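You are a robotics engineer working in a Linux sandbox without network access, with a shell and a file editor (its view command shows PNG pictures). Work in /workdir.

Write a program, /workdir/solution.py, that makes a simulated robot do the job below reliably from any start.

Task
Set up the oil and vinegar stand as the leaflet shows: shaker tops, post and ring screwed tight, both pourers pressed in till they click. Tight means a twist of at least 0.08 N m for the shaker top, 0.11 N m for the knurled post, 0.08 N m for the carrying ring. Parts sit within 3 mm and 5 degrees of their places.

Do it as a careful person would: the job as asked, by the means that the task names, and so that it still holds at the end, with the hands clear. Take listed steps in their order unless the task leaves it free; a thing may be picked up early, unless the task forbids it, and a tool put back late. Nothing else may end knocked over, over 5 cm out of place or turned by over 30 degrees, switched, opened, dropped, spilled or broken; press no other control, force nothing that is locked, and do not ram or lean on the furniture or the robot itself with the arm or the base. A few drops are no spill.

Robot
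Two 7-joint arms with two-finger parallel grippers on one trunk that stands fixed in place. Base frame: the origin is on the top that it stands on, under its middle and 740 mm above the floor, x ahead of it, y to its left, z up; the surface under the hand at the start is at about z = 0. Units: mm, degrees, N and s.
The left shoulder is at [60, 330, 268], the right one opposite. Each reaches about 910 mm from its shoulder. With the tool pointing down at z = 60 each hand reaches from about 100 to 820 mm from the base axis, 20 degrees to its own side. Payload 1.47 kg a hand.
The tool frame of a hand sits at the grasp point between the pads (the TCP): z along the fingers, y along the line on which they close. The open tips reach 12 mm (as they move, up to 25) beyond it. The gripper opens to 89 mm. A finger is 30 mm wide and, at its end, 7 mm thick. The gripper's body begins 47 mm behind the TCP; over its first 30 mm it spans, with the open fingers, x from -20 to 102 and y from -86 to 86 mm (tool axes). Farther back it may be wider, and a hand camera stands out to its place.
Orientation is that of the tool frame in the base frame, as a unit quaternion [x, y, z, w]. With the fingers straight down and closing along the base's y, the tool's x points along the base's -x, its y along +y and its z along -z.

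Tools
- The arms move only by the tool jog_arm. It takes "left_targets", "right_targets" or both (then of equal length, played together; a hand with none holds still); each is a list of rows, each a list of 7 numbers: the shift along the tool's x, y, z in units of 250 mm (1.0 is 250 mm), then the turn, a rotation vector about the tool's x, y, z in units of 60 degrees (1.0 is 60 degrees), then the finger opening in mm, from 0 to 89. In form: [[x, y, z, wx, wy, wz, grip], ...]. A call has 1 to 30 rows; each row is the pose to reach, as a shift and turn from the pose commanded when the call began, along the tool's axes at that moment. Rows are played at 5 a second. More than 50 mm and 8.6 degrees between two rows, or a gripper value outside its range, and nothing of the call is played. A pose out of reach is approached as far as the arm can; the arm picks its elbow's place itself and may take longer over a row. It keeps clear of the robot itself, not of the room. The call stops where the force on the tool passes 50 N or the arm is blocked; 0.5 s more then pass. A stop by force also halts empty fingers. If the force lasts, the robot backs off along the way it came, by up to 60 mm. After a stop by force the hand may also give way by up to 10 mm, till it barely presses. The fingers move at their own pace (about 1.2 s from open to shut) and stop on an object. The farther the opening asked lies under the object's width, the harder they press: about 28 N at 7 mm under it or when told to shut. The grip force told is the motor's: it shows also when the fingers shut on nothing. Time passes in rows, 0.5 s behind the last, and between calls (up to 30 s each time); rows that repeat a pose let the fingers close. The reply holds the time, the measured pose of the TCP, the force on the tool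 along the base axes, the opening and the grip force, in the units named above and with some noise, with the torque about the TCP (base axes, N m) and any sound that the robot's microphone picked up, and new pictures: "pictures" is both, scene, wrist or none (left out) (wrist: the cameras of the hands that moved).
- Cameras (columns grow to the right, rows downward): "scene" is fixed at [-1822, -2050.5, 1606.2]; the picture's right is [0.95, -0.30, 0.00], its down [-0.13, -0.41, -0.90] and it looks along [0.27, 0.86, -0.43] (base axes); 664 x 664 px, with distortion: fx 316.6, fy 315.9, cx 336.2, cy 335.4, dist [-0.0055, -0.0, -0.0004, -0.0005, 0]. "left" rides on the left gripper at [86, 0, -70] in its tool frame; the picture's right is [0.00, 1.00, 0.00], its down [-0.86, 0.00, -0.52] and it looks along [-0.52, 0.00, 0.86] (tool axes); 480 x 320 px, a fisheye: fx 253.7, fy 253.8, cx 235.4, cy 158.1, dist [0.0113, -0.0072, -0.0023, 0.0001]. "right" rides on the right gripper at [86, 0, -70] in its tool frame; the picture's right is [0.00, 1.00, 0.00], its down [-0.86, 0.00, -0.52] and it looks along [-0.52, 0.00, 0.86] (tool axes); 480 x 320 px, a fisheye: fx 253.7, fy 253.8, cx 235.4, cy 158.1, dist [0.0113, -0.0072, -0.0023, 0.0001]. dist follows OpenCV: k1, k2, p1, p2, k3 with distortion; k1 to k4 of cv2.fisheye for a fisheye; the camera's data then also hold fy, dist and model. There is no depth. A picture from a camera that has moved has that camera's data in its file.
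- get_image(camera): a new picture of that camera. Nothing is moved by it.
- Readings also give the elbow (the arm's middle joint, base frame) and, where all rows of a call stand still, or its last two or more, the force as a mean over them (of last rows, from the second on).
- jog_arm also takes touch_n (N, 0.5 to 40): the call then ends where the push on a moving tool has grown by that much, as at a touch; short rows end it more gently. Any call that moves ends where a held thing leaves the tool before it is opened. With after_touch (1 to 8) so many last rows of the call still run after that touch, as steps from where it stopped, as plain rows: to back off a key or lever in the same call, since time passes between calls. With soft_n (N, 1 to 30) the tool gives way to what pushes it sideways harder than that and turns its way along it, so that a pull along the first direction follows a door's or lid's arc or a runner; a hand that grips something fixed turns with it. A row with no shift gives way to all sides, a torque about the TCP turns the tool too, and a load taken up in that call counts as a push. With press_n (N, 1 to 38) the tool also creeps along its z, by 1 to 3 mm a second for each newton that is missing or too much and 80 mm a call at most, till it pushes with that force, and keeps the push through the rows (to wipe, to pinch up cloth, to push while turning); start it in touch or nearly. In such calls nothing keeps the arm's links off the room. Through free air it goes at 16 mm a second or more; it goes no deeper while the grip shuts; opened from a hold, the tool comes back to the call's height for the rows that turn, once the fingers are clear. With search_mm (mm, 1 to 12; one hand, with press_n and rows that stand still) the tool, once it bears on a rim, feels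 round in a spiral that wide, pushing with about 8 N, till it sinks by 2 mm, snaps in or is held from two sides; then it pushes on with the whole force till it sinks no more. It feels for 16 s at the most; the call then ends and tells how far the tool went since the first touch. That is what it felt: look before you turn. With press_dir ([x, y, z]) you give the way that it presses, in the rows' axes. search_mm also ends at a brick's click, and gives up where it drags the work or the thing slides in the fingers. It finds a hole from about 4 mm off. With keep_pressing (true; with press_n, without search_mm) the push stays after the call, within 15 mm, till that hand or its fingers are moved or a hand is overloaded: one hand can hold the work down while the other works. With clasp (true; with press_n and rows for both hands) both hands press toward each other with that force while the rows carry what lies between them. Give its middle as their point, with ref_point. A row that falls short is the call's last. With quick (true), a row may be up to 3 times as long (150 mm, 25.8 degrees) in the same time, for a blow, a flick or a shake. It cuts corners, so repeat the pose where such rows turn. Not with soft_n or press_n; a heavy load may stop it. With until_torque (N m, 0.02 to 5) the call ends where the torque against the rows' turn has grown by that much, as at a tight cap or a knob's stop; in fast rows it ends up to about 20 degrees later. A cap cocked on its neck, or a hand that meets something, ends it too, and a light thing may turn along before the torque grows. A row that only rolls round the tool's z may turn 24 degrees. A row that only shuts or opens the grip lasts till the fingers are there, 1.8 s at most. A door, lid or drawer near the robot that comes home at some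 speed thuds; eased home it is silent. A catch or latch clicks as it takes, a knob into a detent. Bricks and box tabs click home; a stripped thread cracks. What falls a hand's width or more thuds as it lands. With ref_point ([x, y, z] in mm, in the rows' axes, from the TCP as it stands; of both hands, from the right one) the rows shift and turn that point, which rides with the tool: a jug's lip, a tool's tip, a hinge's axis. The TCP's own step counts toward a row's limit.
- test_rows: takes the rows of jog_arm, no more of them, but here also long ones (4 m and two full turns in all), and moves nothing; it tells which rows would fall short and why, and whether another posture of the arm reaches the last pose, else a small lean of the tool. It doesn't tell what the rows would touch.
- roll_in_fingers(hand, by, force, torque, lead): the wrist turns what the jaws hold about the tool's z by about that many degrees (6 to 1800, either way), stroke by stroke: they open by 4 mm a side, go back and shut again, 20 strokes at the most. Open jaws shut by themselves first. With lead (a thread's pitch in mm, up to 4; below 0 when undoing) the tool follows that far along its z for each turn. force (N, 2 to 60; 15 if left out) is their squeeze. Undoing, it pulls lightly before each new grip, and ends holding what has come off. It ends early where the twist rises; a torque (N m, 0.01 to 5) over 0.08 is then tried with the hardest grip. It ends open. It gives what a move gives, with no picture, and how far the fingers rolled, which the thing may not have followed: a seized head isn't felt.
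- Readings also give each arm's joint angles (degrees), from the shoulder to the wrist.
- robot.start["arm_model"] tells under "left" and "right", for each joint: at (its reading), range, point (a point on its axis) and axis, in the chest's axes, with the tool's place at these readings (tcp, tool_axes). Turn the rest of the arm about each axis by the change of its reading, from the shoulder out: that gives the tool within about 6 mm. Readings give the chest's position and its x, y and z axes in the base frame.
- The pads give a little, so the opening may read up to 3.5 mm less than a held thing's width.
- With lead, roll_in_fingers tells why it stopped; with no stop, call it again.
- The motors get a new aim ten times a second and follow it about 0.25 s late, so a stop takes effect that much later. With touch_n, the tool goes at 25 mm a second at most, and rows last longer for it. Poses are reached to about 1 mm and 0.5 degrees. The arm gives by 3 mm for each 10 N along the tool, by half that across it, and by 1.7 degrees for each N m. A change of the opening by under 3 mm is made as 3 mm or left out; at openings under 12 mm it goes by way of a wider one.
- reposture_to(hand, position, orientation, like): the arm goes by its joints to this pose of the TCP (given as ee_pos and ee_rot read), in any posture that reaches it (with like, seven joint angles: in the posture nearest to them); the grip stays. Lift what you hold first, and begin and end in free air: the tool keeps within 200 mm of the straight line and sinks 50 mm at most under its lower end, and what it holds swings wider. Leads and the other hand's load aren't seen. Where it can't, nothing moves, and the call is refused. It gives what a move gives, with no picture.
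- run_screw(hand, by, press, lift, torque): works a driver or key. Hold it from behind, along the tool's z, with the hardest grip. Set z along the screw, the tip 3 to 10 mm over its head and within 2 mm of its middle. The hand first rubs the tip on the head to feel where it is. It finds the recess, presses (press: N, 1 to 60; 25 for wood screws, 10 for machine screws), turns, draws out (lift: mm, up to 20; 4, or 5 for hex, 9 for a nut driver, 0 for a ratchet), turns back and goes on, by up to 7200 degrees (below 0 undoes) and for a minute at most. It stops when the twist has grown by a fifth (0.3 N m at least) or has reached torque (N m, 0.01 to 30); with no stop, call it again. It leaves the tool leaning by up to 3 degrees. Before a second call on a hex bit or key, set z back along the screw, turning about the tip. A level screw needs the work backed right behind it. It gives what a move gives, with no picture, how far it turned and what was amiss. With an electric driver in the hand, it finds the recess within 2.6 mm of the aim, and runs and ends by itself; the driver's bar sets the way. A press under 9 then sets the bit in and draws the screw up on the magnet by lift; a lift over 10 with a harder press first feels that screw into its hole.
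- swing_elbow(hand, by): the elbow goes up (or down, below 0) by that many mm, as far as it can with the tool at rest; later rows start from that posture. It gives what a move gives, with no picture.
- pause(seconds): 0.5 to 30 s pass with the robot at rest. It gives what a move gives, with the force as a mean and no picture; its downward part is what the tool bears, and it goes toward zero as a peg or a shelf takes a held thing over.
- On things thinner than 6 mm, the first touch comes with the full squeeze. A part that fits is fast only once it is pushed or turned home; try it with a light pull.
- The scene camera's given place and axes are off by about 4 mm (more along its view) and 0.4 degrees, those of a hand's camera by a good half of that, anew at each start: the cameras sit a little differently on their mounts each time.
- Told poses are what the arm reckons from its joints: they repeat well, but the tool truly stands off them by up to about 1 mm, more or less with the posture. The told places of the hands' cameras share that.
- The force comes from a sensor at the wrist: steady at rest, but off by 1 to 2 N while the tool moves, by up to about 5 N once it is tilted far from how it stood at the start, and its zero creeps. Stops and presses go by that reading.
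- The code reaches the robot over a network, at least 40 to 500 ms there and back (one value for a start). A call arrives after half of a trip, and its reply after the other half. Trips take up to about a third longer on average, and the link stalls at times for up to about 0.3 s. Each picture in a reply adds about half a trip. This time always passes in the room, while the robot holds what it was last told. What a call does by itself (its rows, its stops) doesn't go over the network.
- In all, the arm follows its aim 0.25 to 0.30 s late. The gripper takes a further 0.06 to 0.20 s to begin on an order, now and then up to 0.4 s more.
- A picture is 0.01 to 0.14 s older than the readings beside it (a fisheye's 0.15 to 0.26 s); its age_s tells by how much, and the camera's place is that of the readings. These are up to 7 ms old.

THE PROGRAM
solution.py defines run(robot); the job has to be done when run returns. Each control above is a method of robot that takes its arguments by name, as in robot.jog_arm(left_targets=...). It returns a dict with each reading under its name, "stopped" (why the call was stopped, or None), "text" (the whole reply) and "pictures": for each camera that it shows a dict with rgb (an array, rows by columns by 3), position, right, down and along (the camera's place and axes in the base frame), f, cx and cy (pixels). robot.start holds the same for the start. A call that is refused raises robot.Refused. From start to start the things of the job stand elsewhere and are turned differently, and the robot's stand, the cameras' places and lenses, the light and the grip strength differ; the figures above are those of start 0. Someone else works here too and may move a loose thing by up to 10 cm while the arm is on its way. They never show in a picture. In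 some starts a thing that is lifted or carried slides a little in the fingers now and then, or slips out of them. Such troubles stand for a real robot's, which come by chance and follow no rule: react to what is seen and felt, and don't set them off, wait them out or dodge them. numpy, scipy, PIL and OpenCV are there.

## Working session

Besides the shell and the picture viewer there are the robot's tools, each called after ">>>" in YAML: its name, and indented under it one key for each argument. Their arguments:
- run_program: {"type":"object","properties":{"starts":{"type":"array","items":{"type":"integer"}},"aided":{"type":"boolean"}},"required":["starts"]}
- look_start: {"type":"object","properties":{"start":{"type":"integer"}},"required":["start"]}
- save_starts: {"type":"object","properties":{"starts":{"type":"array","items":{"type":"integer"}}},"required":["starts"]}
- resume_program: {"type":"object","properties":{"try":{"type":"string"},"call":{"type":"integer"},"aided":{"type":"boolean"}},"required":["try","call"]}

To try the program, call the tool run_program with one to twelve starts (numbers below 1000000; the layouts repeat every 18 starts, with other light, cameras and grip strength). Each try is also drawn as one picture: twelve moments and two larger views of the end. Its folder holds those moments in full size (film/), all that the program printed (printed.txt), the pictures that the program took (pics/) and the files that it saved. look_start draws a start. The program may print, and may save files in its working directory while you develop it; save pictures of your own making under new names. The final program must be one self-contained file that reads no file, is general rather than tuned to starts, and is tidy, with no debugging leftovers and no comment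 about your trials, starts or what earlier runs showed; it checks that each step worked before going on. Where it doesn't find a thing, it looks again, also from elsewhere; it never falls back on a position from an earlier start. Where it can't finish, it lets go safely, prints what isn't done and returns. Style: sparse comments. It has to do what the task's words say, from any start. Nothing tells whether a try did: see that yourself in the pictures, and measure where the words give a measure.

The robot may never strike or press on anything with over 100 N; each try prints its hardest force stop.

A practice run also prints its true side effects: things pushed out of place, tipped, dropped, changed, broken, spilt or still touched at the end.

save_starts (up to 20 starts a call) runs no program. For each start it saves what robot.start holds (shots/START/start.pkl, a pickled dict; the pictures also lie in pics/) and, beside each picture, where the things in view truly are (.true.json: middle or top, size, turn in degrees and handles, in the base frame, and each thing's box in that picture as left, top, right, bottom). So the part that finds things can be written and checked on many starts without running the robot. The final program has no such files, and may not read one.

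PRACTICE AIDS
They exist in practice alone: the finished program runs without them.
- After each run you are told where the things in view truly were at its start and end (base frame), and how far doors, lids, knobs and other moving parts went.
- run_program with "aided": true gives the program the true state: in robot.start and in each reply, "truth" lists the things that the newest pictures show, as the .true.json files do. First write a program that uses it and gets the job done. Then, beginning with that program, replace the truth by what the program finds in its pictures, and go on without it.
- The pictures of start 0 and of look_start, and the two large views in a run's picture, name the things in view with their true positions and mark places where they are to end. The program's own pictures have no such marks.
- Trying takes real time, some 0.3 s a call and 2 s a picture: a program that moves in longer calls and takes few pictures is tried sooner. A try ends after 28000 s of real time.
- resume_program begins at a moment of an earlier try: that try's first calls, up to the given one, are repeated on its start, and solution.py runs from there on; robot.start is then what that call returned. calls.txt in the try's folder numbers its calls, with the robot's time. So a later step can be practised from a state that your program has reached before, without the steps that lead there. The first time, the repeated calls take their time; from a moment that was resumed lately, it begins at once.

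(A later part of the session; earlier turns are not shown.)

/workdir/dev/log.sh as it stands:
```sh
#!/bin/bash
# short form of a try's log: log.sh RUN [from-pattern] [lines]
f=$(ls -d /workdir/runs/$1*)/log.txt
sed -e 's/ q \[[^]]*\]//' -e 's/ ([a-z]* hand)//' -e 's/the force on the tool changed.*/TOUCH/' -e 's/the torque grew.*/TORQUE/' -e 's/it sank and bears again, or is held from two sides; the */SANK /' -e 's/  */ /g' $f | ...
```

View /workdir/runs/030_start0/film.png

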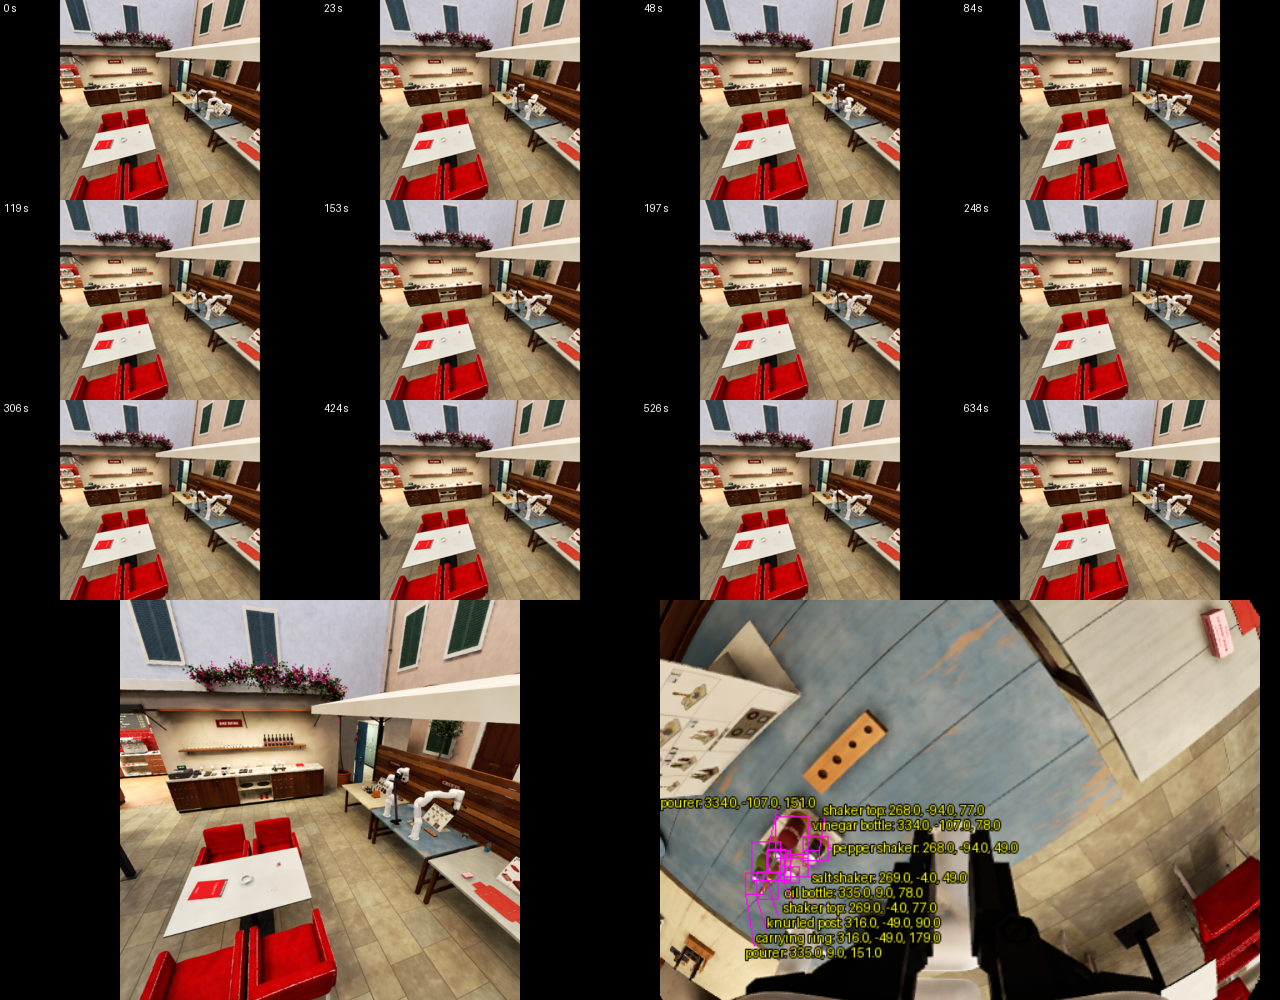

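```bash
cd /workdir && cat runs/030_start0/printed.txt | head -30; dev/log.sh 030_start0 "" 2000 | grep -n -E "VIEW|fit |found|snap" | head -150; cat dev/load.py dev/show.py dev/grid.py
```

```text
8 lose shaker top in look [ 254.6 -323.6    8.5] truth [257.0, -326.0, 9.0] 134.0 0 err [-2.4  2.4 -0.5]
52 cpu 28.700662796
8:VIEW 1 fold_arms left cpu 0
12:VIEW 2 fold_arms right cpu 0
13: found plinth [304.8 -48.7 20.1] 
14: found oil bottle [419.4 140.1 58. ] truth [418.0, 136.0, 58.0] -130.0 0 err [ 1.4 4.1 -0. ]
15: found vinegar bottle [148.9 120.9 58. ] truth [149.0, 120.0, 58.0] -165.0 0 err [-0.1 0.9 0. ]
16: found salt shaker [272.2 149.3 28.5] truth [272.0, 148.0, 29.0] -31.0 0 err [ 0.2 1.3 -0.5]
17: found pepper shaker [ 228.6 -219.8 28.5] truth [229.0, -221.0, 29.0] 173.0 0 err [-0.4 1.2 -0.5]
18: found pourer [ 126. -158.1 11. ] truth [125.0, -161.0, 11.0] 48.0 90 err [ 1. 2.9 -0. ]
23:VIEW 3 search right cpu 2
24: found block [ 365.6 -305.7 10. ] truth [367.0, -306.0, 10.0] -91.0 0 err [-1.4 0.3 0. ]
25: found knurled post [ 367. -245. 74.8] truth [368.0, -246.0, 75.0] -91.0 0 err [-1. 1. -0.2]
26: found carrying ring [439.4 -20.1 6.7] truth [440.0, -21.0, 7.0] -56.0 98 err [-0.6 0.9 -0.3]
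27: found pourer [ 65.8 -185.6 11. ] truth [67.0, -185.0, 11.0] -88.0 90 err [-1.2 -0.6 0. ]
28: found shaker top [ 254.6 -323.6 8.5] truth [257.0, -326.0, 9.0] 134.0 0 err [-2.4 2.4 -0.5]
29: found shaker top [ 177.9 -338.7 8.5] truth [180.0, -341.0, 9.0] -79.0 0 err [-2.1 2.3 -0.5]
33:VIEW 4 search right cpu 4
36:VIEW 5 search right cpu 5
38:VIEW 6 search right cpu 5
39: found leaflet [ 651.4 -140.6 102.5] truth [635.0, -140.0, 133.0] -100.0 0 err [-4. 1.1 0. ]
44:VIEW 7 pick right cpu 6
45: fit salt shaker 0.86 moved [-0.1 0.6 0. ] [ 0. 0. -12.1] truth [272.0, 148.0, 29.0] -31.0 0 err [ 0. 1.9 -0.5]
52:VIEW 8 bring_over right cpu 6
53: fit shaker top nan moved [0. 0. 0.] [ 0. 0. -0.] truth [257.0, -326.0, 9.0] 134.0 0 err [-2.4 2.4 -0.5]
55: fit salt shaker 0.71 moved [ 0.1 -2.8 -2.6] [-1.2 -0. 0.2] truth [269.0, -5.0, 89.0] 0.0 0 err [-0.3 -0.1 -1.8]
56: fit plinth 0.85 moved [-0.7 -1.1 -0.5] [ 0. 0. -0.] truth [305.0, -50.0, 20.0] -90.0 0 err [-0.9 0.2 -0.4]
62:VIEW 9 check_seated right cpu 7
63: fit plinth 0.76 moved [-0.1 -0.1 -0.8] [ 0. 0. -0.1] truth [305.0, -50.0, 20.0] -90.0 0 err [-1. 0.1 17.7]
64: fit salt shaker 0.86 moved [ 0.1 0.1 -0.7] [-0.3 0.1 -0.2] truth [269.0, -4.0, 49.0] 0.0 0 err [-1. -0.1 -2. ]
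68:VIEW 10 search right cpu 7
70:VIEW 11 search right cpu 7
71: found shaker top [ 257.4 -324.1 8.5] truth [257.0, -326.0, 9.0] 134.0 0 err [ 0.4 1.9 -0.5]
78:VIEW 12 pick left cpu 8
79: fit shaker top 0.93 moved [ 4. -0.5 0. ] [0. 0. 0.] truth [180.0, -341.0, 9.0] -79.0 0 err [ 1.9 1.8 -0.5]
80: fit plinth 0.84 moved [2. 1.1 0. ] [0. 0. 0.2] truth [305.0, -50.0, 20.0] -90.0 0 err [ 1. 1.2 17.7]
81: fit pepper shaker 0.78 moved [ 1.9 -1. -0. ] [0. 0. 2.5] truth [229.0, -221.0, 29.0] 173.0 0 err [ 1.5 0.2 -0.5]
88:VIEW 13 bring_over left cpu 8
89: fit pepper shaker 0.75 moved [-2.3 0.1 -1.1] [ 0.2 1.6 -0.1] truth [268.0, -95.0, 89.0] -180.0 0 err [ 0.1 0.2 -1.5]
90: fit plinth 0.83 moved [ 0.4 -0.6 -0.6] [0. 0. 0.1] truth [305.0, -50.0, 20.0] -90.0 0 err [ 1.4 0.6 17.9]
97:VIEW 14 check_seated left cpu 8
98: fit plinth 0.8 moved [-0.7 1.4 -0.6] [ 0. 0. -0.3] truth [304.0, -49.0, 20.0] -90.0 0 err [ 1.7 1. 17.9]
99: fit pepper shaker 0.85 moved [-0.3 0.4 -1.3] [ 0. -0.3 1.3] truth [268.0, -94.0, 49.0] -179.0 0 err [ 1. 1. -2.5]
102:VIEW 15 pick left cpu 9
103: fit shaker top 0.92 moved [-0.5 0.2 0. ] [0. 0. 0.] truth [180.0, -341.0, 9.0] -79.0 0 err [ 1.4 2.1 -0.5]
104: fit block 0.99 moved [2.2 2.2 0. ] [ 0. 0. -0.1] truth [367.0, -306.0, 10.0] -91.0 0 err [0.7 2.5 0. ]
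105: fit shaker top 0.92 moved [-0. 0. 0.] [ 0. 0. -0.] truth [180.0, -341.0, 9.0] -79.0 0 err [ 1.4 2.1 -0.5]
106: fit shaker top 0.87 moved [0.7 0.5 0. ] [0. 0. 0.] truth [257.0, -326.0, 9.0] 134.0 0 err [ 1.1 2.3 -0.5]
113:VIEW 16 bring_over left cpu 9
114: fit shaker top 0.84 moved [ 0.2 0.1 -0.8] [ 0. -1.1 0.1] truth [268.0, -3.0, 106.0] 71.0 0 err [ 1.5 0.5 -1. ]
115: fit plinth 0.71 moved [-0.7 -0.7 -0.7] [ 0. 0. -0.4] truth [304.0, -49.0, 20.0] -90.0 0 err [ 1. 0.3 17.8]
116: fit salt shaker 0.74 moved [ 0.3 -0.1 0. ] [0. 0. 0.2] truth [268.0, -4.0, 49.0] 0.0 0 err [ 1.5 1.1 -1.2]
122:VIEW 17 check_seated left cpu 10
123: fit plinth 0.72 moved [-0.3 0.3 -0.6] [0. 0. 0.2] truth [304.0, -49.0, 20.0] -90.0 0 err [ 0.7 0.6 23.7]
124: fit shaker top 0.95 moved [-0.1 -0.3 -0.1] [ 0. -0.8 0. ] truth [268.0, -4.0, 80.0] 71.0 0 err [ 0.8 0.9 -0.7]
127:VIEW 18 reach_down left cpu 10
128: fit plinth 0.74 moved [-1. -0.3 -0.3] [ 0. 0. -0.1] truth [304.0, -49.0, 20.0] -90.0 0 err [-0.2 0.3 23.9]
129: fit shaker top 0.88 moved [-0.4 0. -0. ] [0. 0. 0.] truth [268.0, -4.0, 80.0] 71.0 0 err [-0.2 1. -0.3]
140:VIEW 19 check_seated left cpu 10
141: fit plinth 0.74 moved [ 0.9 -0.8 -0.2] [ 0. 0. -0.2] truth [304.0, -49.0, 20.0] -90.0 0 err [ 0.6 -0.5 22.3]
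142: fit shaker top 0.79 moved [-0. 0.1 -1.3] [-0.6 0. 0. ] truth [268.0, -4.0, 77.0] -111.0 0 err [ 0.8 0.5 -2. ]
147:VIEW 20 pick left cpu 11
148: fit shaker top 0.83 moved [ 0.5 -1.1 0. ] [0. 0. 0.] truth [180.0, -341.0, 9.0] -79.0 0 err [ 1.9 1. -0.5]
149: fit shaker top 0.83 moved [0. 0. 0.] [0. 0. 0.] truth [180.0, -341.0, 9.0] -79.0 0 err [ 1.9 1. -0.5]
157:VIEW 21 bring_over left cpu 11
158: fit shaker top 0.83 moved [-0.4 0. -1.6] [ 0.1 -0.4 0.1] truth [266.0, -95.0, 106.0] -92.0 0 err [ 1.9 0.2 -1.2]
159: fit plinth 0.7 moved [ 0.4 1.1 -1. ] [0. 0. 0.2] truth [304.0, -49.0, 20.0] -90.0 0 err [ 1. 0.6 21.5]
160: fit pepper shaker 0.71 moved [0.6 0.4 0. ] [0. 0. 0.] truth [268.0, -94.0, 49.0] -179.0 0 err [ 1.1 0.7 -1.5]
166:VIEW 22 check_seated left cpu 12
167: fit plinth 0.79 moved [-0.1 -0.2 -0.5] [ 0. 0. -0.] truth [304.0, -49.0, 20.0] -90.0 0 err [ 0.9 0.4 23.7]
168: fit shaker top 0.88 moved [ 0. -0. -0.1] [-0.1 -0.7 -0. ] truth [268.0, -94.0, 80.0] -92.0 0 err [ 0.9 0.5 -0.6]
171:VIEW 23 reach_down left cpu 12
172: fit plinth 0.8 moved [-0.7 0.3 -0.3] [ 0. 0. -0.1] truth [304.0, -49.0, 20.0] -90.0 0 err [ 0.2 0.7 24. ]
173: fit shaker top 0.83 moved [-0.3 -0.1 0. ] [0. 0. 0.] truth [268.0, -94.0, 80.0] -92.0 0 err [-0.2 0.8 -0.3]
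184:VIEW 24 check_seated left cpu 12
185: fit plinth 0.74 moved [ 0.5 -1.1 -0.2] [0. 0. 0.2] truth [304.0, -49.0, 20.0] -90.0 0 err [ 0.7 -0.4 22.3]
186: fit shaker top 0.87 moved [-0.4 0.2 -1.1] [-0.8 -0.2 0. ] truth [268.0, -94.0, 77.0] 86.0 0 err [ 0. -0.1 -1.8]
190:VIEW 25 pick left cpu 13
191: fit block 0.77 moved [ 0.7 -2. 0. ] [ 0. 0. -0.7] truth [367.0, -306.0, 10.0] -91.0 0 err [1.4 0.5 0. ]
192: fit knurled post 0.72 moved [ 2. -0.9 0. ] [ 0. 0. -0.] truth [368.0, -246.0, 75.0] -91.0 0 err [ 1. 0.1 -0.2]
199:VIEW 26 bring_over left cpu 14
200: fit pourer 0.82 moved [ 3.2 -1.1 0. ] [-0. -0. 0.1] truth [67.0, -185.0, 11.0] -88.0 90 err [ 1.9 -1.7 0. ]
201: fit knurled post 0.7 moved [ 1.3 -0.8 -0.9] [-0.5 -0.7 -0. ] truth [316.0, -50.0, 122.0] -64.0 0 err [ 1.2 0. -1.3]
202: fit plinth 0.82 moved [ 0.8 0.5 -0.3] [0. 0. 0.] truth [304.0, -49.0, 20.0] -90.0 0 err [ 1.6 0.1 22.2]
208:VIEW 27 check_seated left cpu 14
209: fit plinth 0.79 moved [ 0.1 0.4 -0.2] [ 0. 0. -0.2] truth [304.0, -49.0, 20.0] -90.0 0 err [ 1.7 0.5 61.6]
210: fit knurled post 0.69 moved [ 0.1 -0. -0.6] [-0. -0. 0.] truth [316.0, -49.0, 94.0] -63.0 0 err [ 1.7 0.4 -1. ]
214:VIEW 28 reach_down left cpu 14
215: fit plinth 0.76 moved [-1.4 0.3 -0.4] [0. 0. 0.1] truth [304.0, -49.0, 20.0] -90.0 0 err [ 0.2 0.7 61.4]
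216: fit knurled post 0.61 moved [0.4 0. 0. ] [ 0. 0. -0.] truth [316.0, -49.0, 94.0] -63.0 0 err [ 0.7 0.7 -0.6]
235:VIEW 29 check_seated left cpu 15
236: fit plinth 0.8 moved [ 1.2 0.3 -0.3] [ 0. 0. -0.1] truth [304.0, -49.0, 20.0] -90.0 0 err [ 1.4 1.1 59.5]
237: fit knurled post 0.84 moved [-0.1 0.3 -0.9] [ 0.4 -0. 0. ] truth [316.0, -49.0, 90.0] -63.0 0 err [ 1.7 0.7 -1.4]
242:VIEW 30 pick left cpu 15
243: fit plinth 0.89 moved [-1.1 -1.3 0. ] [0. 0. 0.] truth [304.0, -49.0, 20.0] -90.0 0 err [ 0.3 -0.2 59.5]
244: fit carrying ring 0.69 moved [-0.2 1.7 0. ] [-0. -0. 6.6] truth [440.0, -21.0, 7.0] -56.0 98 err [ 0.8 -0.1 -0.3]
252:VIEW 31 bring_over left cpu 16
253: fit carrying ring 0.77 moved [-1. -0.6 -0.9] [-0.2 0.7 -0. ] truth [316.0, -50.0, 208.0] -45.0 0 err [ 0.1 0.6 -0.5]
254: fit plinth 0.77 moved [-0.3 0.1 0. ] [0. 0. 0.5] truth [304.0, -49.0, 20.0] -90.0 0 err [-0. -0.2 59.8]
255: fit knurled post 0.71 moved [ 0. -0. -0.] [ 0. 0. -0.] truth [316.0, -49.0, 90.0] -63.0 0 err [ 0.4 -0.2 -0.2]
261:VIEW 32 check_seated left cpu 16
262: fit plinth 0.79 moved [-0.1 -0.9 -0. ] [ 0. 0. -0.3] truth [304.0, -49.0, 20.0] -90.0 0 err [-0.1 -1. 66. ]
263: fit carrying ring 0.86 moved [-0.3 0.1 0.1] [-0.2 -0.3 0.1] truth [316.0, -49.0, 183.0] -45.0 0 err [-0.1 -0.9 -1.1]
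267:VIEW 33 reach_down left cpu 16
268: fit plinth 0.78 moved [ 2. 1.1 -0.1] [ 0. 0. -0.1] truth [304.0, -49.0, 20.0] -90.0 0 err [ 1.9 0. 65.9]
269: fit carrying ring 0.79 moved [-0.6 -0.2 0. ] [ 0. 0. -0.1] truth [316.0, -49.0, 183.0] -45.0 0 err [ 1.7 -0.3 -1.3]
304:VIEW 34 check_seated left cpu 17
305: fit plinth 0.74 moved [-0.1 -0.6 -0.2] [ 0. 0. -0.2] truth [304.0, -49.0, 20.0] -90.0 0 err [ 1.8 -0.6 63.8]
306: fit carrying ring 0.67 moved [-0.3 0.2 1. ] [-0. -0.4 -0.4] truth [316.0, -49.0, 179.0] -87.0 0 err [ 1.1 -0.8 -0.4]
311:VIEW 35 pick left cpu 18
312: fit oil bottle 0.83 moved [-0.7 -4. 0. ] [ 0. 0. -0.] truth [418.0, 136.0, 58.0] -130.0 0 err [ 0.7 0.2 -0. ]
319:VIEW 36 bring_over left cpu 18
320: fit oil bottle 0.69 moved [ 0.9 -0.4 -0.5] [-0.3 -0.5 0. ] truth [337.0, 8.0, 123.0] 137.0 0 err [-0.7 -0.1 -0.2]
321: fit plinth 0.75 moved [-1.6 0.5 -0.3] [0. 0. 0.3] truth [304.0, -49.0, 20.0] -90.0 0 err [ 0.2 -0.1 63.7]
327:VIEW 37 check_seated left cpu 18
328: fit plinth 0.73 moved [ 0.6 0. -0.2] [ 0. 0. -0.1] truth [304.0, -49.0, 20.0] -90.0 0 err [ 0.8 -0.1 63.8]
329: fit oil bottle 0.93 moved [ 0.1 -0.3 -0. ] [-0.4 0. 0. ] truth [335.0, 9.0, 78.0] 138.0 0 err [ 0.4 0.1 -0.3]
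333:VIEW 38 pick left cpu 19
334: fit vinegar bottle 0.67 moved [ 1. -2.1 0. ] [0. 0. 0.] truth [149.0, 120.0, 58.0] -165.0 0 err [ 0.8 -1.1 0. ]
342:VIEW 39 bring_over left cpu 20
343: fit vinegar bottle 0.81 moved [ 0. 0.8 -0.4] [0.5 0. 0.1] truth [333.0, -107.0, 123.0] -141.0 0 err [ 1.3 -0.4 -0.9]
344: fit plinth 0.88 moved [ 0.5 0.5 -0.3] [ 0. 0. -0.1] truth [304.0, -49.0, 20.0] -90.0 0 err [ 1.3 0.5 63.7]
350:VIEW 40 check_seated left cpu 21
351: fit plinth 0.8 moved [-0. -0.4 -0.3] [ 0. 0. -0.1] truth [304.0, -49.0, 20.0] -90.0 0 err [ 1.3 0.1 63.7]
352: fit vinegar bottle 0.72 moved [-0.3 -0.1 -0.1] [-0.1 0.1 0. ] truth [333.0, -107.0, 78.0] -141.0 0 err [ 1.6 -0.4 -0.4]
358:VIEW 41 pick left cpu 22
359: fit pourer 0.85 moved [-0.2 -2.6 0. ] [-0. 0. 0.1] truth [125.0, -161.0, 11.0] 48.0 90 err [ 0.8 0.3 -0. ]
360: fit pourer 0.78 moved [-1.4 -0.3 0. ] [ 0. -0. -0.5] truth [67.0, -185.0, 11.0] -88.0 90 err [ 0.7 -1.9 0. ]
361: fit pourer 0.86 moved [-0.3 0.2 0. ] [ 0. -0. 0.4] truth [125.0, -161.0, 11.0] 48.0 90 err [ 0.7 0.3 -0. ]
370:VIEW 42 bring_over left cpu 22
371: fit pourer 0.7 moved [-0.6 -0.1 0.2] [-0.1 1. 0. ] truth [336.0, 9.0, 191.0] 14.0 0 err [ 0.2 -0.2 0. ]
372: fit plinth 0.74 moved [-1.2 -0.2 -0. ] [0. 0. 0.2] truth [304.0, -49.0, 20.0] -90.0 0 err [ 0.2 -0. 64. ]
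373: fit oil bottle 0.82 moved [0. 0.1 0. ] [0. 0. 0.] truth [335.0, 9.0, 78.0] 138.0 0 err [-0.4 0.1 -0. ]
379:VIEW 43 check_seated left cpu 23
380: fit plinth 0.8 moved [-0.5 -0.9 -0.1] [0. 0. 0.] truth [304.0, -49.0, 20.0] -90.0 0 err [-0.3 -0.9 71.4]
381: fit pourer 0.92 moved [ 0.2 0.1 -1.3] [-0.5 0.3 -0. ] truth [335.0, 9.0, 152.0] 15.0 0 err [-0.6 -0.5 -1.4]
385:VIEW 44 reach_down left cpu 23
386: fit plinth 0.75 moved [ 1.8 1.5 -0.3] [ 0. 0. -0.4] truth [304.0, -49.0, 20.0] -90.0 0 err [ 1.5 0.5 71.2]
387: fit pourer 0.9 moved [ 0.2 -0.7 0. ] [ 0. 0. -0.] truth [335.0, 9.0, 152.0] 15.0 0 err [ 1.4 -0.2 -0.3]
400: 537 l jog1 [338.3 6.3 173.4] w 14.0 F [-2.4 1.9 19.2] Tz 0.02 {'heard': 'snap'}
402:VIEW 45 check_seated left cpu 24
403: fit plinth 0.74 moved [ 0. -0.1 -0.2] [0. 0. 0.1] truth [304.0, -49.0, 20.0] -90.0 0 err [ 1.5 0.4 70.8]
404: fit pourer 0.79 moved [ 0.2 -0.2 -0.2] [ 0.1 0.4 -0. ] truth [335.0, 9.0, 151.0] 15.0 0 err [ 1.8 -0.5 -0.5]
409:VIEW 46 pick left cpu 25
410: fit pourer 0.78 moved [0. 1.5 0. ] [-0. -0. -0.3] truth [67.0, -185.0, 11.0] -88.0 90 err [ 0.9 -0.4 0. ]
417:VIEW 47 bring_over left cpu 26
418: fit pourer 0.78 moved [-0.2 -0.3 -0.4] [-0.1 -0.2 -0.9] truth [218.0, -246.0, 51.0] -167.0 90 err [ 1.1 0.1 -0.8]
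431:VIEW 48 pick right cpu 26
432: fit pourer 0.82 moved [-3.4 -0.1 0. ] [0. 0. 0.7] truth [216.0, -246.0, 11.0] -165.0 90 err [-0.3 0.7 0. ]
433: fit pourer 0.8 moved [0. 0. 0.] [-0. 0. 0.1] truth [216.0, -246.0, 11.0] -165.0 90 err [-0.3 0.7 0. ]
441:VIEW 49 bring_over right cpu 26
442: fit pourer 0.74 moved [-0.1 0.8 0.2] [ 1.1 -0. 0. ] truth [334.0, -107.0, 191.0] -87.0 0 err [0.5 0.2 0.1]
import glob, pickle, json, time, sys, os
for _f in sorted(glob.glob('/workdir/src/*.py')): exec(compile(open(_f).read(), _f, 'exec'))
np.set_printoptions(precision=2, suppress=True, linewidth=200)
def overlay(view, things, others=(), s=4, crop=None, gamma=.7, pad=14, rot=True):
    im = (255 * (np.clip(np.exp(view.image / 130) - 30, 0, 255) / 255) ** gamma).astype(np.uint8)[..., ::-1]
    im = cv2.resize(im, None, fx=s, fy=s, interpolation=cv2.INTER_CUBIC); allp = []
    for t in things:
        P = view.visible_edges(t, [o for o in others if o is not t])
        if not len(P): continue
        uv, n, c = view.across_edges(t.pose, P, 3); off, st = nearest_edge(c); allp.append(uv)
        for p, o, k in zip(uv, off, st):
            cv2.circle(im, tuple(np.rint((p + .5) * s - .5).astype(int).tolist()), 1, (0, 255, 0) if abs(o) < 1 and k > 7 else (0, 0, 255), -1)
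    if crop and allp:
        uv = np.vstack(allp); c = (uv.min(0) + uv.max(0)) / 2; h = max((uv.max(0) - uv.min(0)) / 2) + pad
        M = np.array([[crop / (2 * h * s), 0, -(c[0] - h) * crop / (2 * h)], [0, crop / (2 * h * s), -(c[1] - h) * crop / (2 * h)]])
        im = cv2.warpAffine(im, M, (crop, crop))
    elif crop: im = cv2.resize(im, (crop, crop))
    return np.ascontiguousarray(im[::-1, ::-1]) if rot else im
def sheet(ims, cols, name='/tmp/m.png', labels=None):
    h = max(i.shape[0] for i in ims); w = max(i.shape[1] for i in ims)
    W = np.zeros((h * ((len(ims) + cols - 1) // cols), w * cols, 3), np.uint8)
    for k, i in enumerate(ims):
        W[k // cols * h:k // cols * h + i.shape[0], k % cols * w:k % cols * w + i.shape[1]] = i
        if labels: cv2.putText(W, labels[k], (k % cols * w + 3, k // cols * h + 14), 0, .45, (0, 255, 255), 1)
    cv2.imwrite(name, W)
def load_view(f):
    d = pickle.load(open(f, 'rb')); p = dict(d['picture']); p['rgb'] = cv2.imdecode(p['rgb'], 1)
    v = View(p, d['pose'], [Thing(n, s, P) for n, s, P in d['blockers']]); v.d = d; v.truth = d['truth']; return v
def make(name):
    col = [c for k, c in (('pepper', BLACK), ('oil', GREEN), ('vinegar', RED), ('', WHITE)) if k in name][0]
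    if 'ouzo' in name: return None
    for k, c in (('shaker top', Top), ('shaker', Shaker), ('bottle', Bottle), ('post', Post), ('ring', Ring), ('pourer', Pourer)):
        if k in name: return c(name, col)
    if 'leaflet' in name: return Leaflet(name, Leaflet.solids)
    for k, c in (('plinth', PLINTH), ('block', BLOCK)):
        if k in name: return Thing(name, c)
def believed(v):
    out = []
    for n, P, h in v.d['things']:
        if P is not None: t = make(n); t.pose = P; out.append(t)
    return out
def views(run, ns=None):
    fs = sorted(glob.glob(f'/workdir/runs/{run}*/v???.pkl'))
    return [load_view(f) for f in fs if ns is None or int(f[-7:-4]) in ns]
COL = np.array([[255, 255, 255], [160, 0, 160], [0, 200, 0], [0, 0, 255], [0, 255, 255], [0, 120, 255], [110, 50, 0]])
def paint(e, things=(), s=1):
    im = (2 * e.maps.clip(0) @ COL + 60 * (e.maps == 0).all(-1, keepdims=True)).clip(0, 255).astype(np.uint8); im = cv2.resize(im, None, fx=s, fy=s)
    for t in things:
        for p, k in zip(e.view.project(apply(t.pose, t.skin)), t.skin_kinds): cv2.circle(im, tuple(np.rint(p * s).clip(-9, 9999).astype(int).tolist()), 1, (255, 255, 0) if k == TABLE else (255, 0, 255), -1)
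    return im
exec(open('/workdir/dev/load.py').read())
run, ns = sys.argv[1], [int(a) for a in sys.argv[2].split(',')]
key = sys.argv[3] if len(sys.argv) > 3 else ''
vs = views(run, ns); ims = []
for v in vs:
    th = believed(v); sel = [t for t in th if key and key in t.name]
    ims.append(overlay(v, sel, th, s=3, crop=400, rot=False) if len(sys.argv) > 4 else cv2.resize(overlay(v, sel, th, s=3, rot=False), (720, 480), interpolation=cv2.INTER_AREA))
sheet(ims, 4 if len(sys.argv) > 4 else 2, labels=[f"{n} {v.d['why']}" for n, v in zip(sorted(ns), vs)])
exec(open('/workdir/dev/load.py').read())
ims=[];lab=[]
for a in sys.argv[1:]:
    r,n=a.split(':')
    for v in views(r,[int(k) for k in n.split(',')]):
        ims.append(overlay(v,[],s=1,rot=False)); lab.append(a)
sheet(ims,3,labels=lab)
```

```bash
cd /workdir && dev/log.sh 030_start3 "VIEW 11" 40; echo ......; dev/log.sh 030_start3 "VIEW 29" 28; echo ....; dev/log.sh 030_start3 "VIEW 38" 30; echo ....; dev/log.sh 030_start3 "VIEW 44" 22
```

```text
VIEW 11 search left cpu 15
 found leaflet [654.3 132.2 102.5] truth [636.0, 133.0, 133.0] -92.0 0 err [-2.1 -0.6 0. ]
 found pourer [ 541.9 -190.5 11. ] truth [542.0, -191.0, 11.0] -102.0 90 err [-0.1 0.5 0. ]
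 found shaker top [ 126.4 -165.2 8.5] truth [126.0, -165.0, 9.0] -25.0 0 err [ 0.4 -0.2 -0.5]
 found shaker top [ 213.3 -268.9 8.5] truth [212.0, -271.0, 9.0] -120.0 0 err [ 1.3 2.1 -0.5]
 68 r jog1 [ 401.7 -455. 487.3] w 60.1 F [-0.3 -0.3 -0.3] Tz 0.00 
 70 l rep [553.1 190.8 391. ] w 88.8 F [-0.2 0.1 0.2] Tz -0.01 
 72 l rep [491.6 421.4 444.8] w 88.8 F [ 0. -0.2 0.2] Tz 0.00 
 74 l rep [338.7 563. 487. ] w 88.8 F [ 0. -0.2 0.2] Tz -0.01 
 76 r rep [ 528. -256.5 305.5] w 60.1 F [-0.1 0.1 0.1] Tz 0.01 
 77 r rep [443.3 -32.2 112.4] w 60.1 F [-0.2 0.5 -0.1] Tz 0.00 
VIEW 12 pick right cpu 17
 fit plinth 0.88 moved [-1.7 0.6 0. ] [0. 0. 0.5] truth [305.0, 50.0, 20.0] -90.0 0 err [0.7 0.4 0.1]
 fit salt shaker 0.9 moved [-2.2 0. 0. ] [ 0. 0. -1.6] truth [440.0, -34.0, 29.0] 135.0 0 err [ 1.1 1.3 -0.5]
 79 r jog1 [441.7 -32.4 97.6] w 60.1 F [-0.1 0. -0.2] Tz 0.00 
 82 r jog9 {'touch_n': 7} [441.3 -32.9 52.5] w 60.1 F [-0.4 -0.3 -0.2] Tz 0.01 
 83 r jog1 [441.3 -32.9 52.1] w 34.0 F [-0.3 0. -0.3] Tz 0.00 
 85 r jog7 [441.4 -32.6 76.9] w 34.0 F [-0.3 -0.1 -1.2] Tz 0.00 
 86 r rep [441.1 -33. 117.1] w 34.0 F [-0.1 -0.1 -0.7] Tz 0.00 
 88 r rep [269.2 95.3 114. ] w 34.0 F [ 0. -0.1 -0.8] Tz 0.00 
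VIEW 13 bring_over right cpu 17
 fit salt shaker 0.8 moved [-0. -0.9 -0. ] [-0.6 0.1 0. ] truth [269.0, 94.0, 90.0] -180.0 0 err [0.2 0.6 0.2]
 fit plinth 0.88 moved [-0.7 0.5 -0.2] [ 0. 0. -0.4] truth [305.0, 50.0, 20.0] -90.0 0 err [-0.1 0.9 -0.1]
 90 r jog1 [269. 96.2 104. ] w 34.0 F [ 0. -0.2 -1.1] Tz -0.01 
 92 r jog3 [268. 96.4 92.7] w 34.0 F [-0.3 0. -0.9] Tz 0.00 
 94 r jog18 {'touch_n': 5} [268.6 95.7 87.4] w 34.0 F [-0.4 -0.4 -0.7] Tz -0.01 row 6: TOUCH
 112 r jog3 {'search_mm': 4} [266.9 93.7 77.2] w 34.0 F [ 0.8 -0.4 7.3] Tz -0.05 {'the right tool went since the first touch': [-1.9, -2.5, 0.1]}
the salt shaker does not go in
 116 r jog1 [265.4 92.3 97.9] w 34.0 F [-0.4 -0.1 -1.2] Tz -0.01 
 118 r rep [268.3 96.6 113.7] w 34.0 F [-0.3 0. -1.1] Tz -0.01 
VIEW 14 bring_over right cpu 17
 fit salt shaker 0.76 moved [-0.1 0.3 -4.3] [-0.1 0.1 0.1] truth [268.0, 96.0, 85.0] 180.0 1 err [0.3 0.5 0.2]
 fit plinth 0.87 moved [-0.8 -1.9 -0.3] [0. 0. 1.] truth [304.0, 48.0, 20.0] -89.0 0 err [ 0.2 1. -0.2]
 120 r jog1 [267.2 94. 108.9] w 34.0 F [-0.3 -0.1 -1. ] Tz 0.01 
 122 r jog3 [267.3 93.9 96.6] w 34.0 F [-0.4 -0.2 -1. ] Tz 0.00 
 125 r jog18 {'touch_n': 5} [267. 93.3 77.3] w 34.0 F [-0.2 -0.6 0.3] Tz 0.00 row 17: TOUCH
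 127 r jog1 [267. 93.3 77.3] w 44.0 F [-0.2 -0.3 -0.1] Tz 0.00 
 128 r jog3 [266.3 92.4 137.4] w 44.0 F [-0.4 -0.4 -0.3] Tz 0.00 
VIEW 15 check_seated right cpu 18
 fit plinth 0.8 moved [-0.4 0.2 -0.5] [0. 0. 0.] truth [304.0, 48.0, 20.0] -89.0 0 err [-0.2 1.2 18. ]
......
VIEW 29 pick left cpu 24
 fit block 0.97 moved [-2.3 -0.2 0. ] [ 0. 0. -0.8] truth [353.0, -202.0, 10.0] -94.0 0 err [ 0.1 -0.5 0. ]
 fit knurled post 0.58 moved [-3.1 -3.1 0. ] [ 0. 0. -0.] truth [358.0, -142.0, 75.0] -94.0 0 err [ 0.2 -0. -0.3]
 fit knurled post 0.57 moved [-3.1 -3.2 0. ] [ 0. 0. -0.] truth [358.0, -142.0, 75.0] -94.0 0 err [ 0.2 -0.1 -0.3]
 285 l jog1 [ 358. -141.7 183.8] w 44.4 F [-0.1 0.1 0.3] Tz 0.00 
 288 l jog9 {'touch_n': 7} [ 358.4 -141.9 138.5] w 44.4 F [-0.1 -0.1 0.2] Tz 0.00 
 289 l jog1 [ 358.5 -141.9 138.9] w 19.6 F [-0.4 0.4 0.5] Tz 0.01 
 291 l jog7 [ 358.2 -141.6 163.2] w 19.6 F [ 0.2 0.4 -2.2] Tz 0.00 
 293 l rep [316.8 46.9 225.8] w 19.6 F [ 0.3 -0.1 -1.3] Tz 0.00 
 295 l rep [316.5 47.5 185.4] w 19.6 F [-0.2 0. -1.4] Tz 0.01 
VIEW 30 bring_over left cpu 24
 fit knurled post 0.57 moved [-2.6 2.5 -1. ] [1.1 1.2 0. ] truth [316.0, 47.0, 122.0] -80.0 0 err [-0.5 1.6 -1.9]
 fit knurled post 0.62 moved [-3.2 3. -3. ] [ 0.7 0.8 -0.1] truth [316.0, 47.0, 122.0] -80.0 0 err [-1.6 2.6 -3.9]
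 fit plinth 0.79 moved [ 0.7 -0.3 -0.2] [ 0. 0. -0.] truth [304.0, 48.0, 20.0] -89.0 0 err [ 0.8 -0.9 22.3]
 297 l jog1 [316.6 47.3 182.7] w 19.6 F [ 0.1 0.1 -1.4] Tz 0.00 
 298 l jog3 [316.4 47.6 171. ] w 19.6 F [-0.1 0.1 -1.7] Tz 0.00 
 300 l jog12 {'touch_n': 5} [316.5 47.3 166. ] w 19.6 F [-0.1 -0.2 -1.5] Tz 0.00 row 7: TOUCH
 317 l jog3 {'search_mm': 4} [317.8 47.2 164.3] w 19.6 F [-1.3 -0.9 6.9] Tz 0.01 {'the left tool went since the first touch': [0.5, 0.7, -1.6]}
the knurled post does not go in
 320 l jog2 [316.4 49.2 183.9] w 19.6 F [-0.1 0.1 -1.3] Tz 0.00 
 322 l rep [318.1 24.9 236.7] w 19.6 F [-0.2 0.1 -1.6] Tz 0.01 
 323 l rep [316.2 47.1 187.2] w 19.6 F [ 0. 0.3 -1.7] Tz -0.01 
VIEW 31 bring_over left cpu 25
 fit knurled post 0.66 moved [ 1. -0.6 0.2] [-0.5 -1. 0. ] truth [317.0, 47.0, 125.0] -61.0 0 err [-0.7 -0.2 -2.9]
 fit plinth 0.77 moved [-0.2 0.2 -0.3] [0. 0. 0.] truth [304.0, 48.0, 20.0] -89.0 0 err [ 0.5 -0.6 22.2]
 326 l jog1 [317.8 46.9 182.1] w 19.6 F [ 0.2 0.4 -1.4] Tz 0.00 
 327 l jog3 [317.6 46.9 170.7] w 19.6 F [-0.1 0.4 -1.5] Tz 0.01 
 330 l jog12 {'touch_n': 5} [316.5 48.2 156.2] w 19.6 F [-2.2 2.1 -1.2] Tz 0.00 row 12: TOUCH
....
VIEW 38 reach_down right cpu 28
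 fit plinth 0.75 moved [ 1.1 -4.2 -0.2] [ 0. 0. -0.1] truth [304.0, 48.0, 20.0] -89.0 0 err [-0.7 -1.8 65.8]
 fit carrying ring 0.73 moved [-0. 0.9 0. ] [ 0. 0. -1.1] truth [316.0, 48.0, 183.0] -134.0 0 err [-0.7 -0.8 -1.4]
 433 r jog1 [315.1 47. 255.6] w 55.6 F [-0.1 0.3 -0.5] Tz -0.01 
 436 r jog9 {'touch_n': 7} [315.4 47.4 210.1] w 55.6 F [-0.2 0. -0.5] Tz 0.00 
 437 r jog1 [315.4 47.4 210.8] w 6.9 F [ 0.5 -0.7 -0.4] Tz -0.02 
 441 r jog15 [315.3 47.9 215.1] w 6.9 F [-0.2 0.2 -0.9] Tz 0.00 
 447 r jog26 [314.8 48.2 216. ] w 6.9 F [-0.3 1.1 1.4] Tz -0.01 
 448 r jog1 [315.2 47.9 216.1] w 6.9 F [-0.6 1.3 0.7] Tz 0.01 
 449 r jog9 {'touch_n': 4} [315.5 48.2 215.3] w 6.9 F [1.2 2.8 0.3] Tz 0.00 row 5: TOUCH
 450 r jog1 [315.5 48.2 215.3] w 6.9 F [1.2 2.7 0.4] Tz 0.00 
 REFUSED jog_arm [ 49. -2. 7. 122. 0. 60. -38.] [] []
screwed carrying ring 0
jog_arm was refused: row 1 steps farther than a row can; nothing moved
 454 r jog1 [314.8 47.5 215.2] w 19.2 F [-0.3 0.2 -0.4] Tz 0.00 
 455 r jog2 [314.6 47.6 254.9] w 19.2 F [-0.3 0.2 -0.6] Tz 0.00 
 457 r jog1 [314.7 47.7 254.9] w 56.4 F [-0.3 0.2 -0.5] Tz 0.00 
 458 r rep [314.6 47.9 270.7] w 56.4 F [-0.3 0.2 -0.6] Tz -0.01 
VIEW 39 reach_down right cpu 28
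 fit plinth 0.77 moved [ 0.3 4.8 -0.2] [ 0. 0. -0.] truth [304.0, 48.0, 20.0] -89.0 0 err [-0.5 3. 65.8]
 fit carrying ring 0.66 moved [0.1 0.1 0. ] [ 0. 0. -0.7] truth [316.0, 48.0, 183.0] 94.0 0 err [-0.4 4.1 -1.4]
 460 r jog1 [315.7 52.5 256.2] w 56.4 F [-0.2 0.1 -0.3] Tz 0.01 
 462 r jog9 {'touch_n': 7} [315.2 52.1 210.7] w 56.4 F [-0.3 0. -0.2] Tz 0.00 
 464 r jog1 [316.1 52.3 210.7] w 6.9 F [ 1.8 -1.2 -0.4] Tz 0.02 
 467 r jog10 {'until_torque': 0.2} [317.6 48.1 209.9] w 6.9 F [ 2.4 -9.1 1.7] Tz -0.01 
 469 r jog1 [317.2 48.2 209.8] w 56.4 F [-0.3 0. -0.2] Tz 0.00 
 471 r jog9 [315.9 52.5 209.8] w 56.4 F [-0.2 0.2 -0.3] Tz -0.01 
 473 r jog1 [318.8 51.6 209.4] w 6.9 F [ 4.4 -0.5 -0.2] Tz 0.00 
 475 r jog9 {'until_torque': 0.2} [318.7 51. 208.8] w 6.9 F [ 4.8 -1. -0.6] Tz 0.00 
 477 r jog1 [318.5 51.1 208.7] w 56.4 F [-0.5 0.1 -0.5] Tz 0.00 
....
VIEW 44 pick left cpu 31
 fit vinegar bottle 0.56 moved [1.1 0.2 0. ] [ 0. 0. -0.] truth [395.0, 381.0, 58.0] -55.0 0 err [ 0.5 0.6 -0. ]
 fit vinegar bottle 0.55 moved [1.6 0.7 0. ] [ 0. 0. -0.] truth [395.0, 381.0, 58.0] -55.0 0 err [ 1. 1. -0.]
 558 l jog1 [404.2 392.4 166.2] w 48.4 F [-0.2 0. 0.7] Tz 0.01 
 560 l jog9 {'touch_n': 7} [397. 383.5 122.2] w 48.4 F [-0.3 0.2 0.8] Tz 0.03 
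 561 l jog1 [397.2 383.6 122.2] w 21.1 F [-0.4 0.1 0.7] Tz 0.02 
 563 l jog7 [396.9 383.5 148.3] w 21.1 F [-0.1 0.2 0.9] Tz 0.01 
 564 l rep [396.8 383.4 147.8] w 0.0 F [0.2 0.1 0.8] Tz 0.01 stopped: the held thing left the tool; the commanded pose is no 
stopped: the held thing left the tool; the commanded pose is now the measured one
lose vinegar bottle in back_off [395.2 381. 83. ] truth [395.0, 381.0, 58.0] -55.0 0 err [ 0.2 -0. 25. ]
 567 l jog1 [396.8 383.4 147.8] w 12.0 F [0.1 0.1 0.9] Tz 0.00 
 568 l jog2 [402.8 391.9 186.2] w 12.0 F [-0.2 0.1 0.6] Tz 0.01 
 571 l jog1 [402.9 391.6 186. ] w 88.8 F [-0.1 0. 0.5] Tz 0.01 
 572 l rep [353. 515.3 236. ] w 88.8 F [0. 0. 0.3] Tz 0.01 
VIEW 45 search left cpu 32
 575 l rep [323.9 540.9 278.7] w 88.8 F [-0.4 0. 0.4] Tz 0.01 
VIEW 46 search left cpu 32
 found vinegar bottle [397.6 380.6 58. ] truth [398.0, 381.0, 58.0] -56.0 0 err [-0.4 -0.4 -0. ]
 578 l jog1 [324. 540.9 278.6] w 47.6 F [-0.1 0.1 0.6] Tz 0.01 
 580 l rep [399.7 398.3 180.5] w 47.6 F [-0.4 -0.2 0.3] Tz 0.02 
VIEW 47 pick left cpu 33
 fit vinegar bottle 0.55 moved [-0. 1.1 0. ] [0. 0. 0.] truth [398.0, 381.0, 58.0] -56.0 0 err [-0.5 0.7 -0. ]
```

```bash
cd /workdir && dev/log.sh 030_start2 "VIEW 11" 30; python dev/show.py 030_start2 11,12,13,14 pepper c
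```

```text
VIEW 11 bring_over left cpu 9
 fit pourer 0.78 moved [-0.8 -2.4 0. ] [ 0. -0. -0.1] truth [287.0, -6.0, 11.0] 161.0 90 err [-0.2 -1.1 0. ]
 fit shaker top 0.97 moved [ 0.7 -3.6 0. ] [0. 0. 0.] truth [95.0, 143.0, 9.0] -91.0 0 err [ 2.1 -2.7 -0.5]
 fit pepper shaker 0.54 moved [-0. 0.9 -1. ] [0.3 0. 0.2] truth [404.0, 32.0, 89.0] -90.0 0 err [ 0.1 -0.1 -1.2]
 fit pepper shaker 0.52 moved [-0.1 1. -1.5] [0.2 0.2 0.4] truth [404.0, 32.0, 89.0] -90.0 0 err [ 0.1 0. -1.7]
 fit plinth 0.76 moved [ 0.8 -1.4 -0.1] [ 0. 0. -0.2] truth [450.0, -5.0, 20.0] -180.0 0 err [ 0.6 -0.6 18.4]
 114 l jog1 [405.1 33.8 104.3] w 34.0 F [ 0. 0.2 -1.5] Tz 0.00 
 116 l jog3 [405.2 33.9 93.3] w 34.0 F [ 0.2 0.1 -1.1] Tz -0.01 
 120 l jog18 {'touch_n': 5} [405.2 33.8 72.2] w 34.0 F [0. 0. 0.] Tz 0.00 row 18: TOUCH
 122 l jog1 [405.2 33.8 72.1] w 44.0 F [-0.3 -0.1 -0.4] Tz 0.01 
 123 l jog3 [404.3 49.8 129.9] w 44.0 F [-0.3 0.6 -0.5] Tz 0.01 
VIEW 12 check_seated left cpu 9
 fit shaker top 0.94 moved [-0.6 -0.8 0. ] [ 0. 0. -0.] truth [95.0, 143.0, 9.0] -91.0 0 err [ 1.5 -3.5 -0.5]
 fit plinth 0.68 moved [ 0.2 -0. -0.1] [0. 0. 0.1] truth [450.0, -5.0, 20.0] -180.0 0 err [ 0.8 -0.6 18.4]
 fit pepper shaker 0.81 moved [ 0.3 0.1 -3.7] [-0.2 0.1 -0.5] truth [405.0, 31.0, 49.0] -90.0 0 err [ 0.5 -0.5 -4.3]
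lose pepper shaker in check_seated [405.1 30.3 48.4] truth [405.0, 31.0, 49.0] -90.0 0 err [ 0.1 -0.7 -0.6]
the pepper shaker is not where it was
 129 l jog2 [404.5 60.1 168.3] w 44.0 F [ 0.1 0.3 -0.5] Tz 0.00 
 133 l jog1 [404.3 60. 168.4] w 88.8 F [-0.3 0. -0.3] Tz 0.01 
 135 l rep [320. 52.4 274.1] w 88.8 F [ 0.2 -0.1 -0.5] Tz 0.00 
VIEW 13 search left cpu 10
 fit shaker top 0.91 moved [-1.5 0.4 0. ] [0. 0. 0.] truth [95.0, 143.0, 9.0] -91.0 0 err [ 0. -3.2 -0.5]
 139 l rep [273.1 -29.5 269.4] w 88.8 F [-0.1 0.1 -0.5] Tz 0.00 
VIEW 14 search left cpu 10
 found pepper shaker [417.8 35.4 28.5] truth [405.0, 31.0, 49.0] -90.0 0 err [ 12.8 4.4 -20.5]
BAD FIND pepper shaker [417.8 35.4 28.5] truth [405.0, 31.0, 49.0] -90.0 0 err [ 12.8 4.4 -20.5]
no way to take hold of the pepper shaker
no way to take hold of the pepper shaker
no way to take hold of the pepper shaker
no way to take hold of the pepper shaker
```

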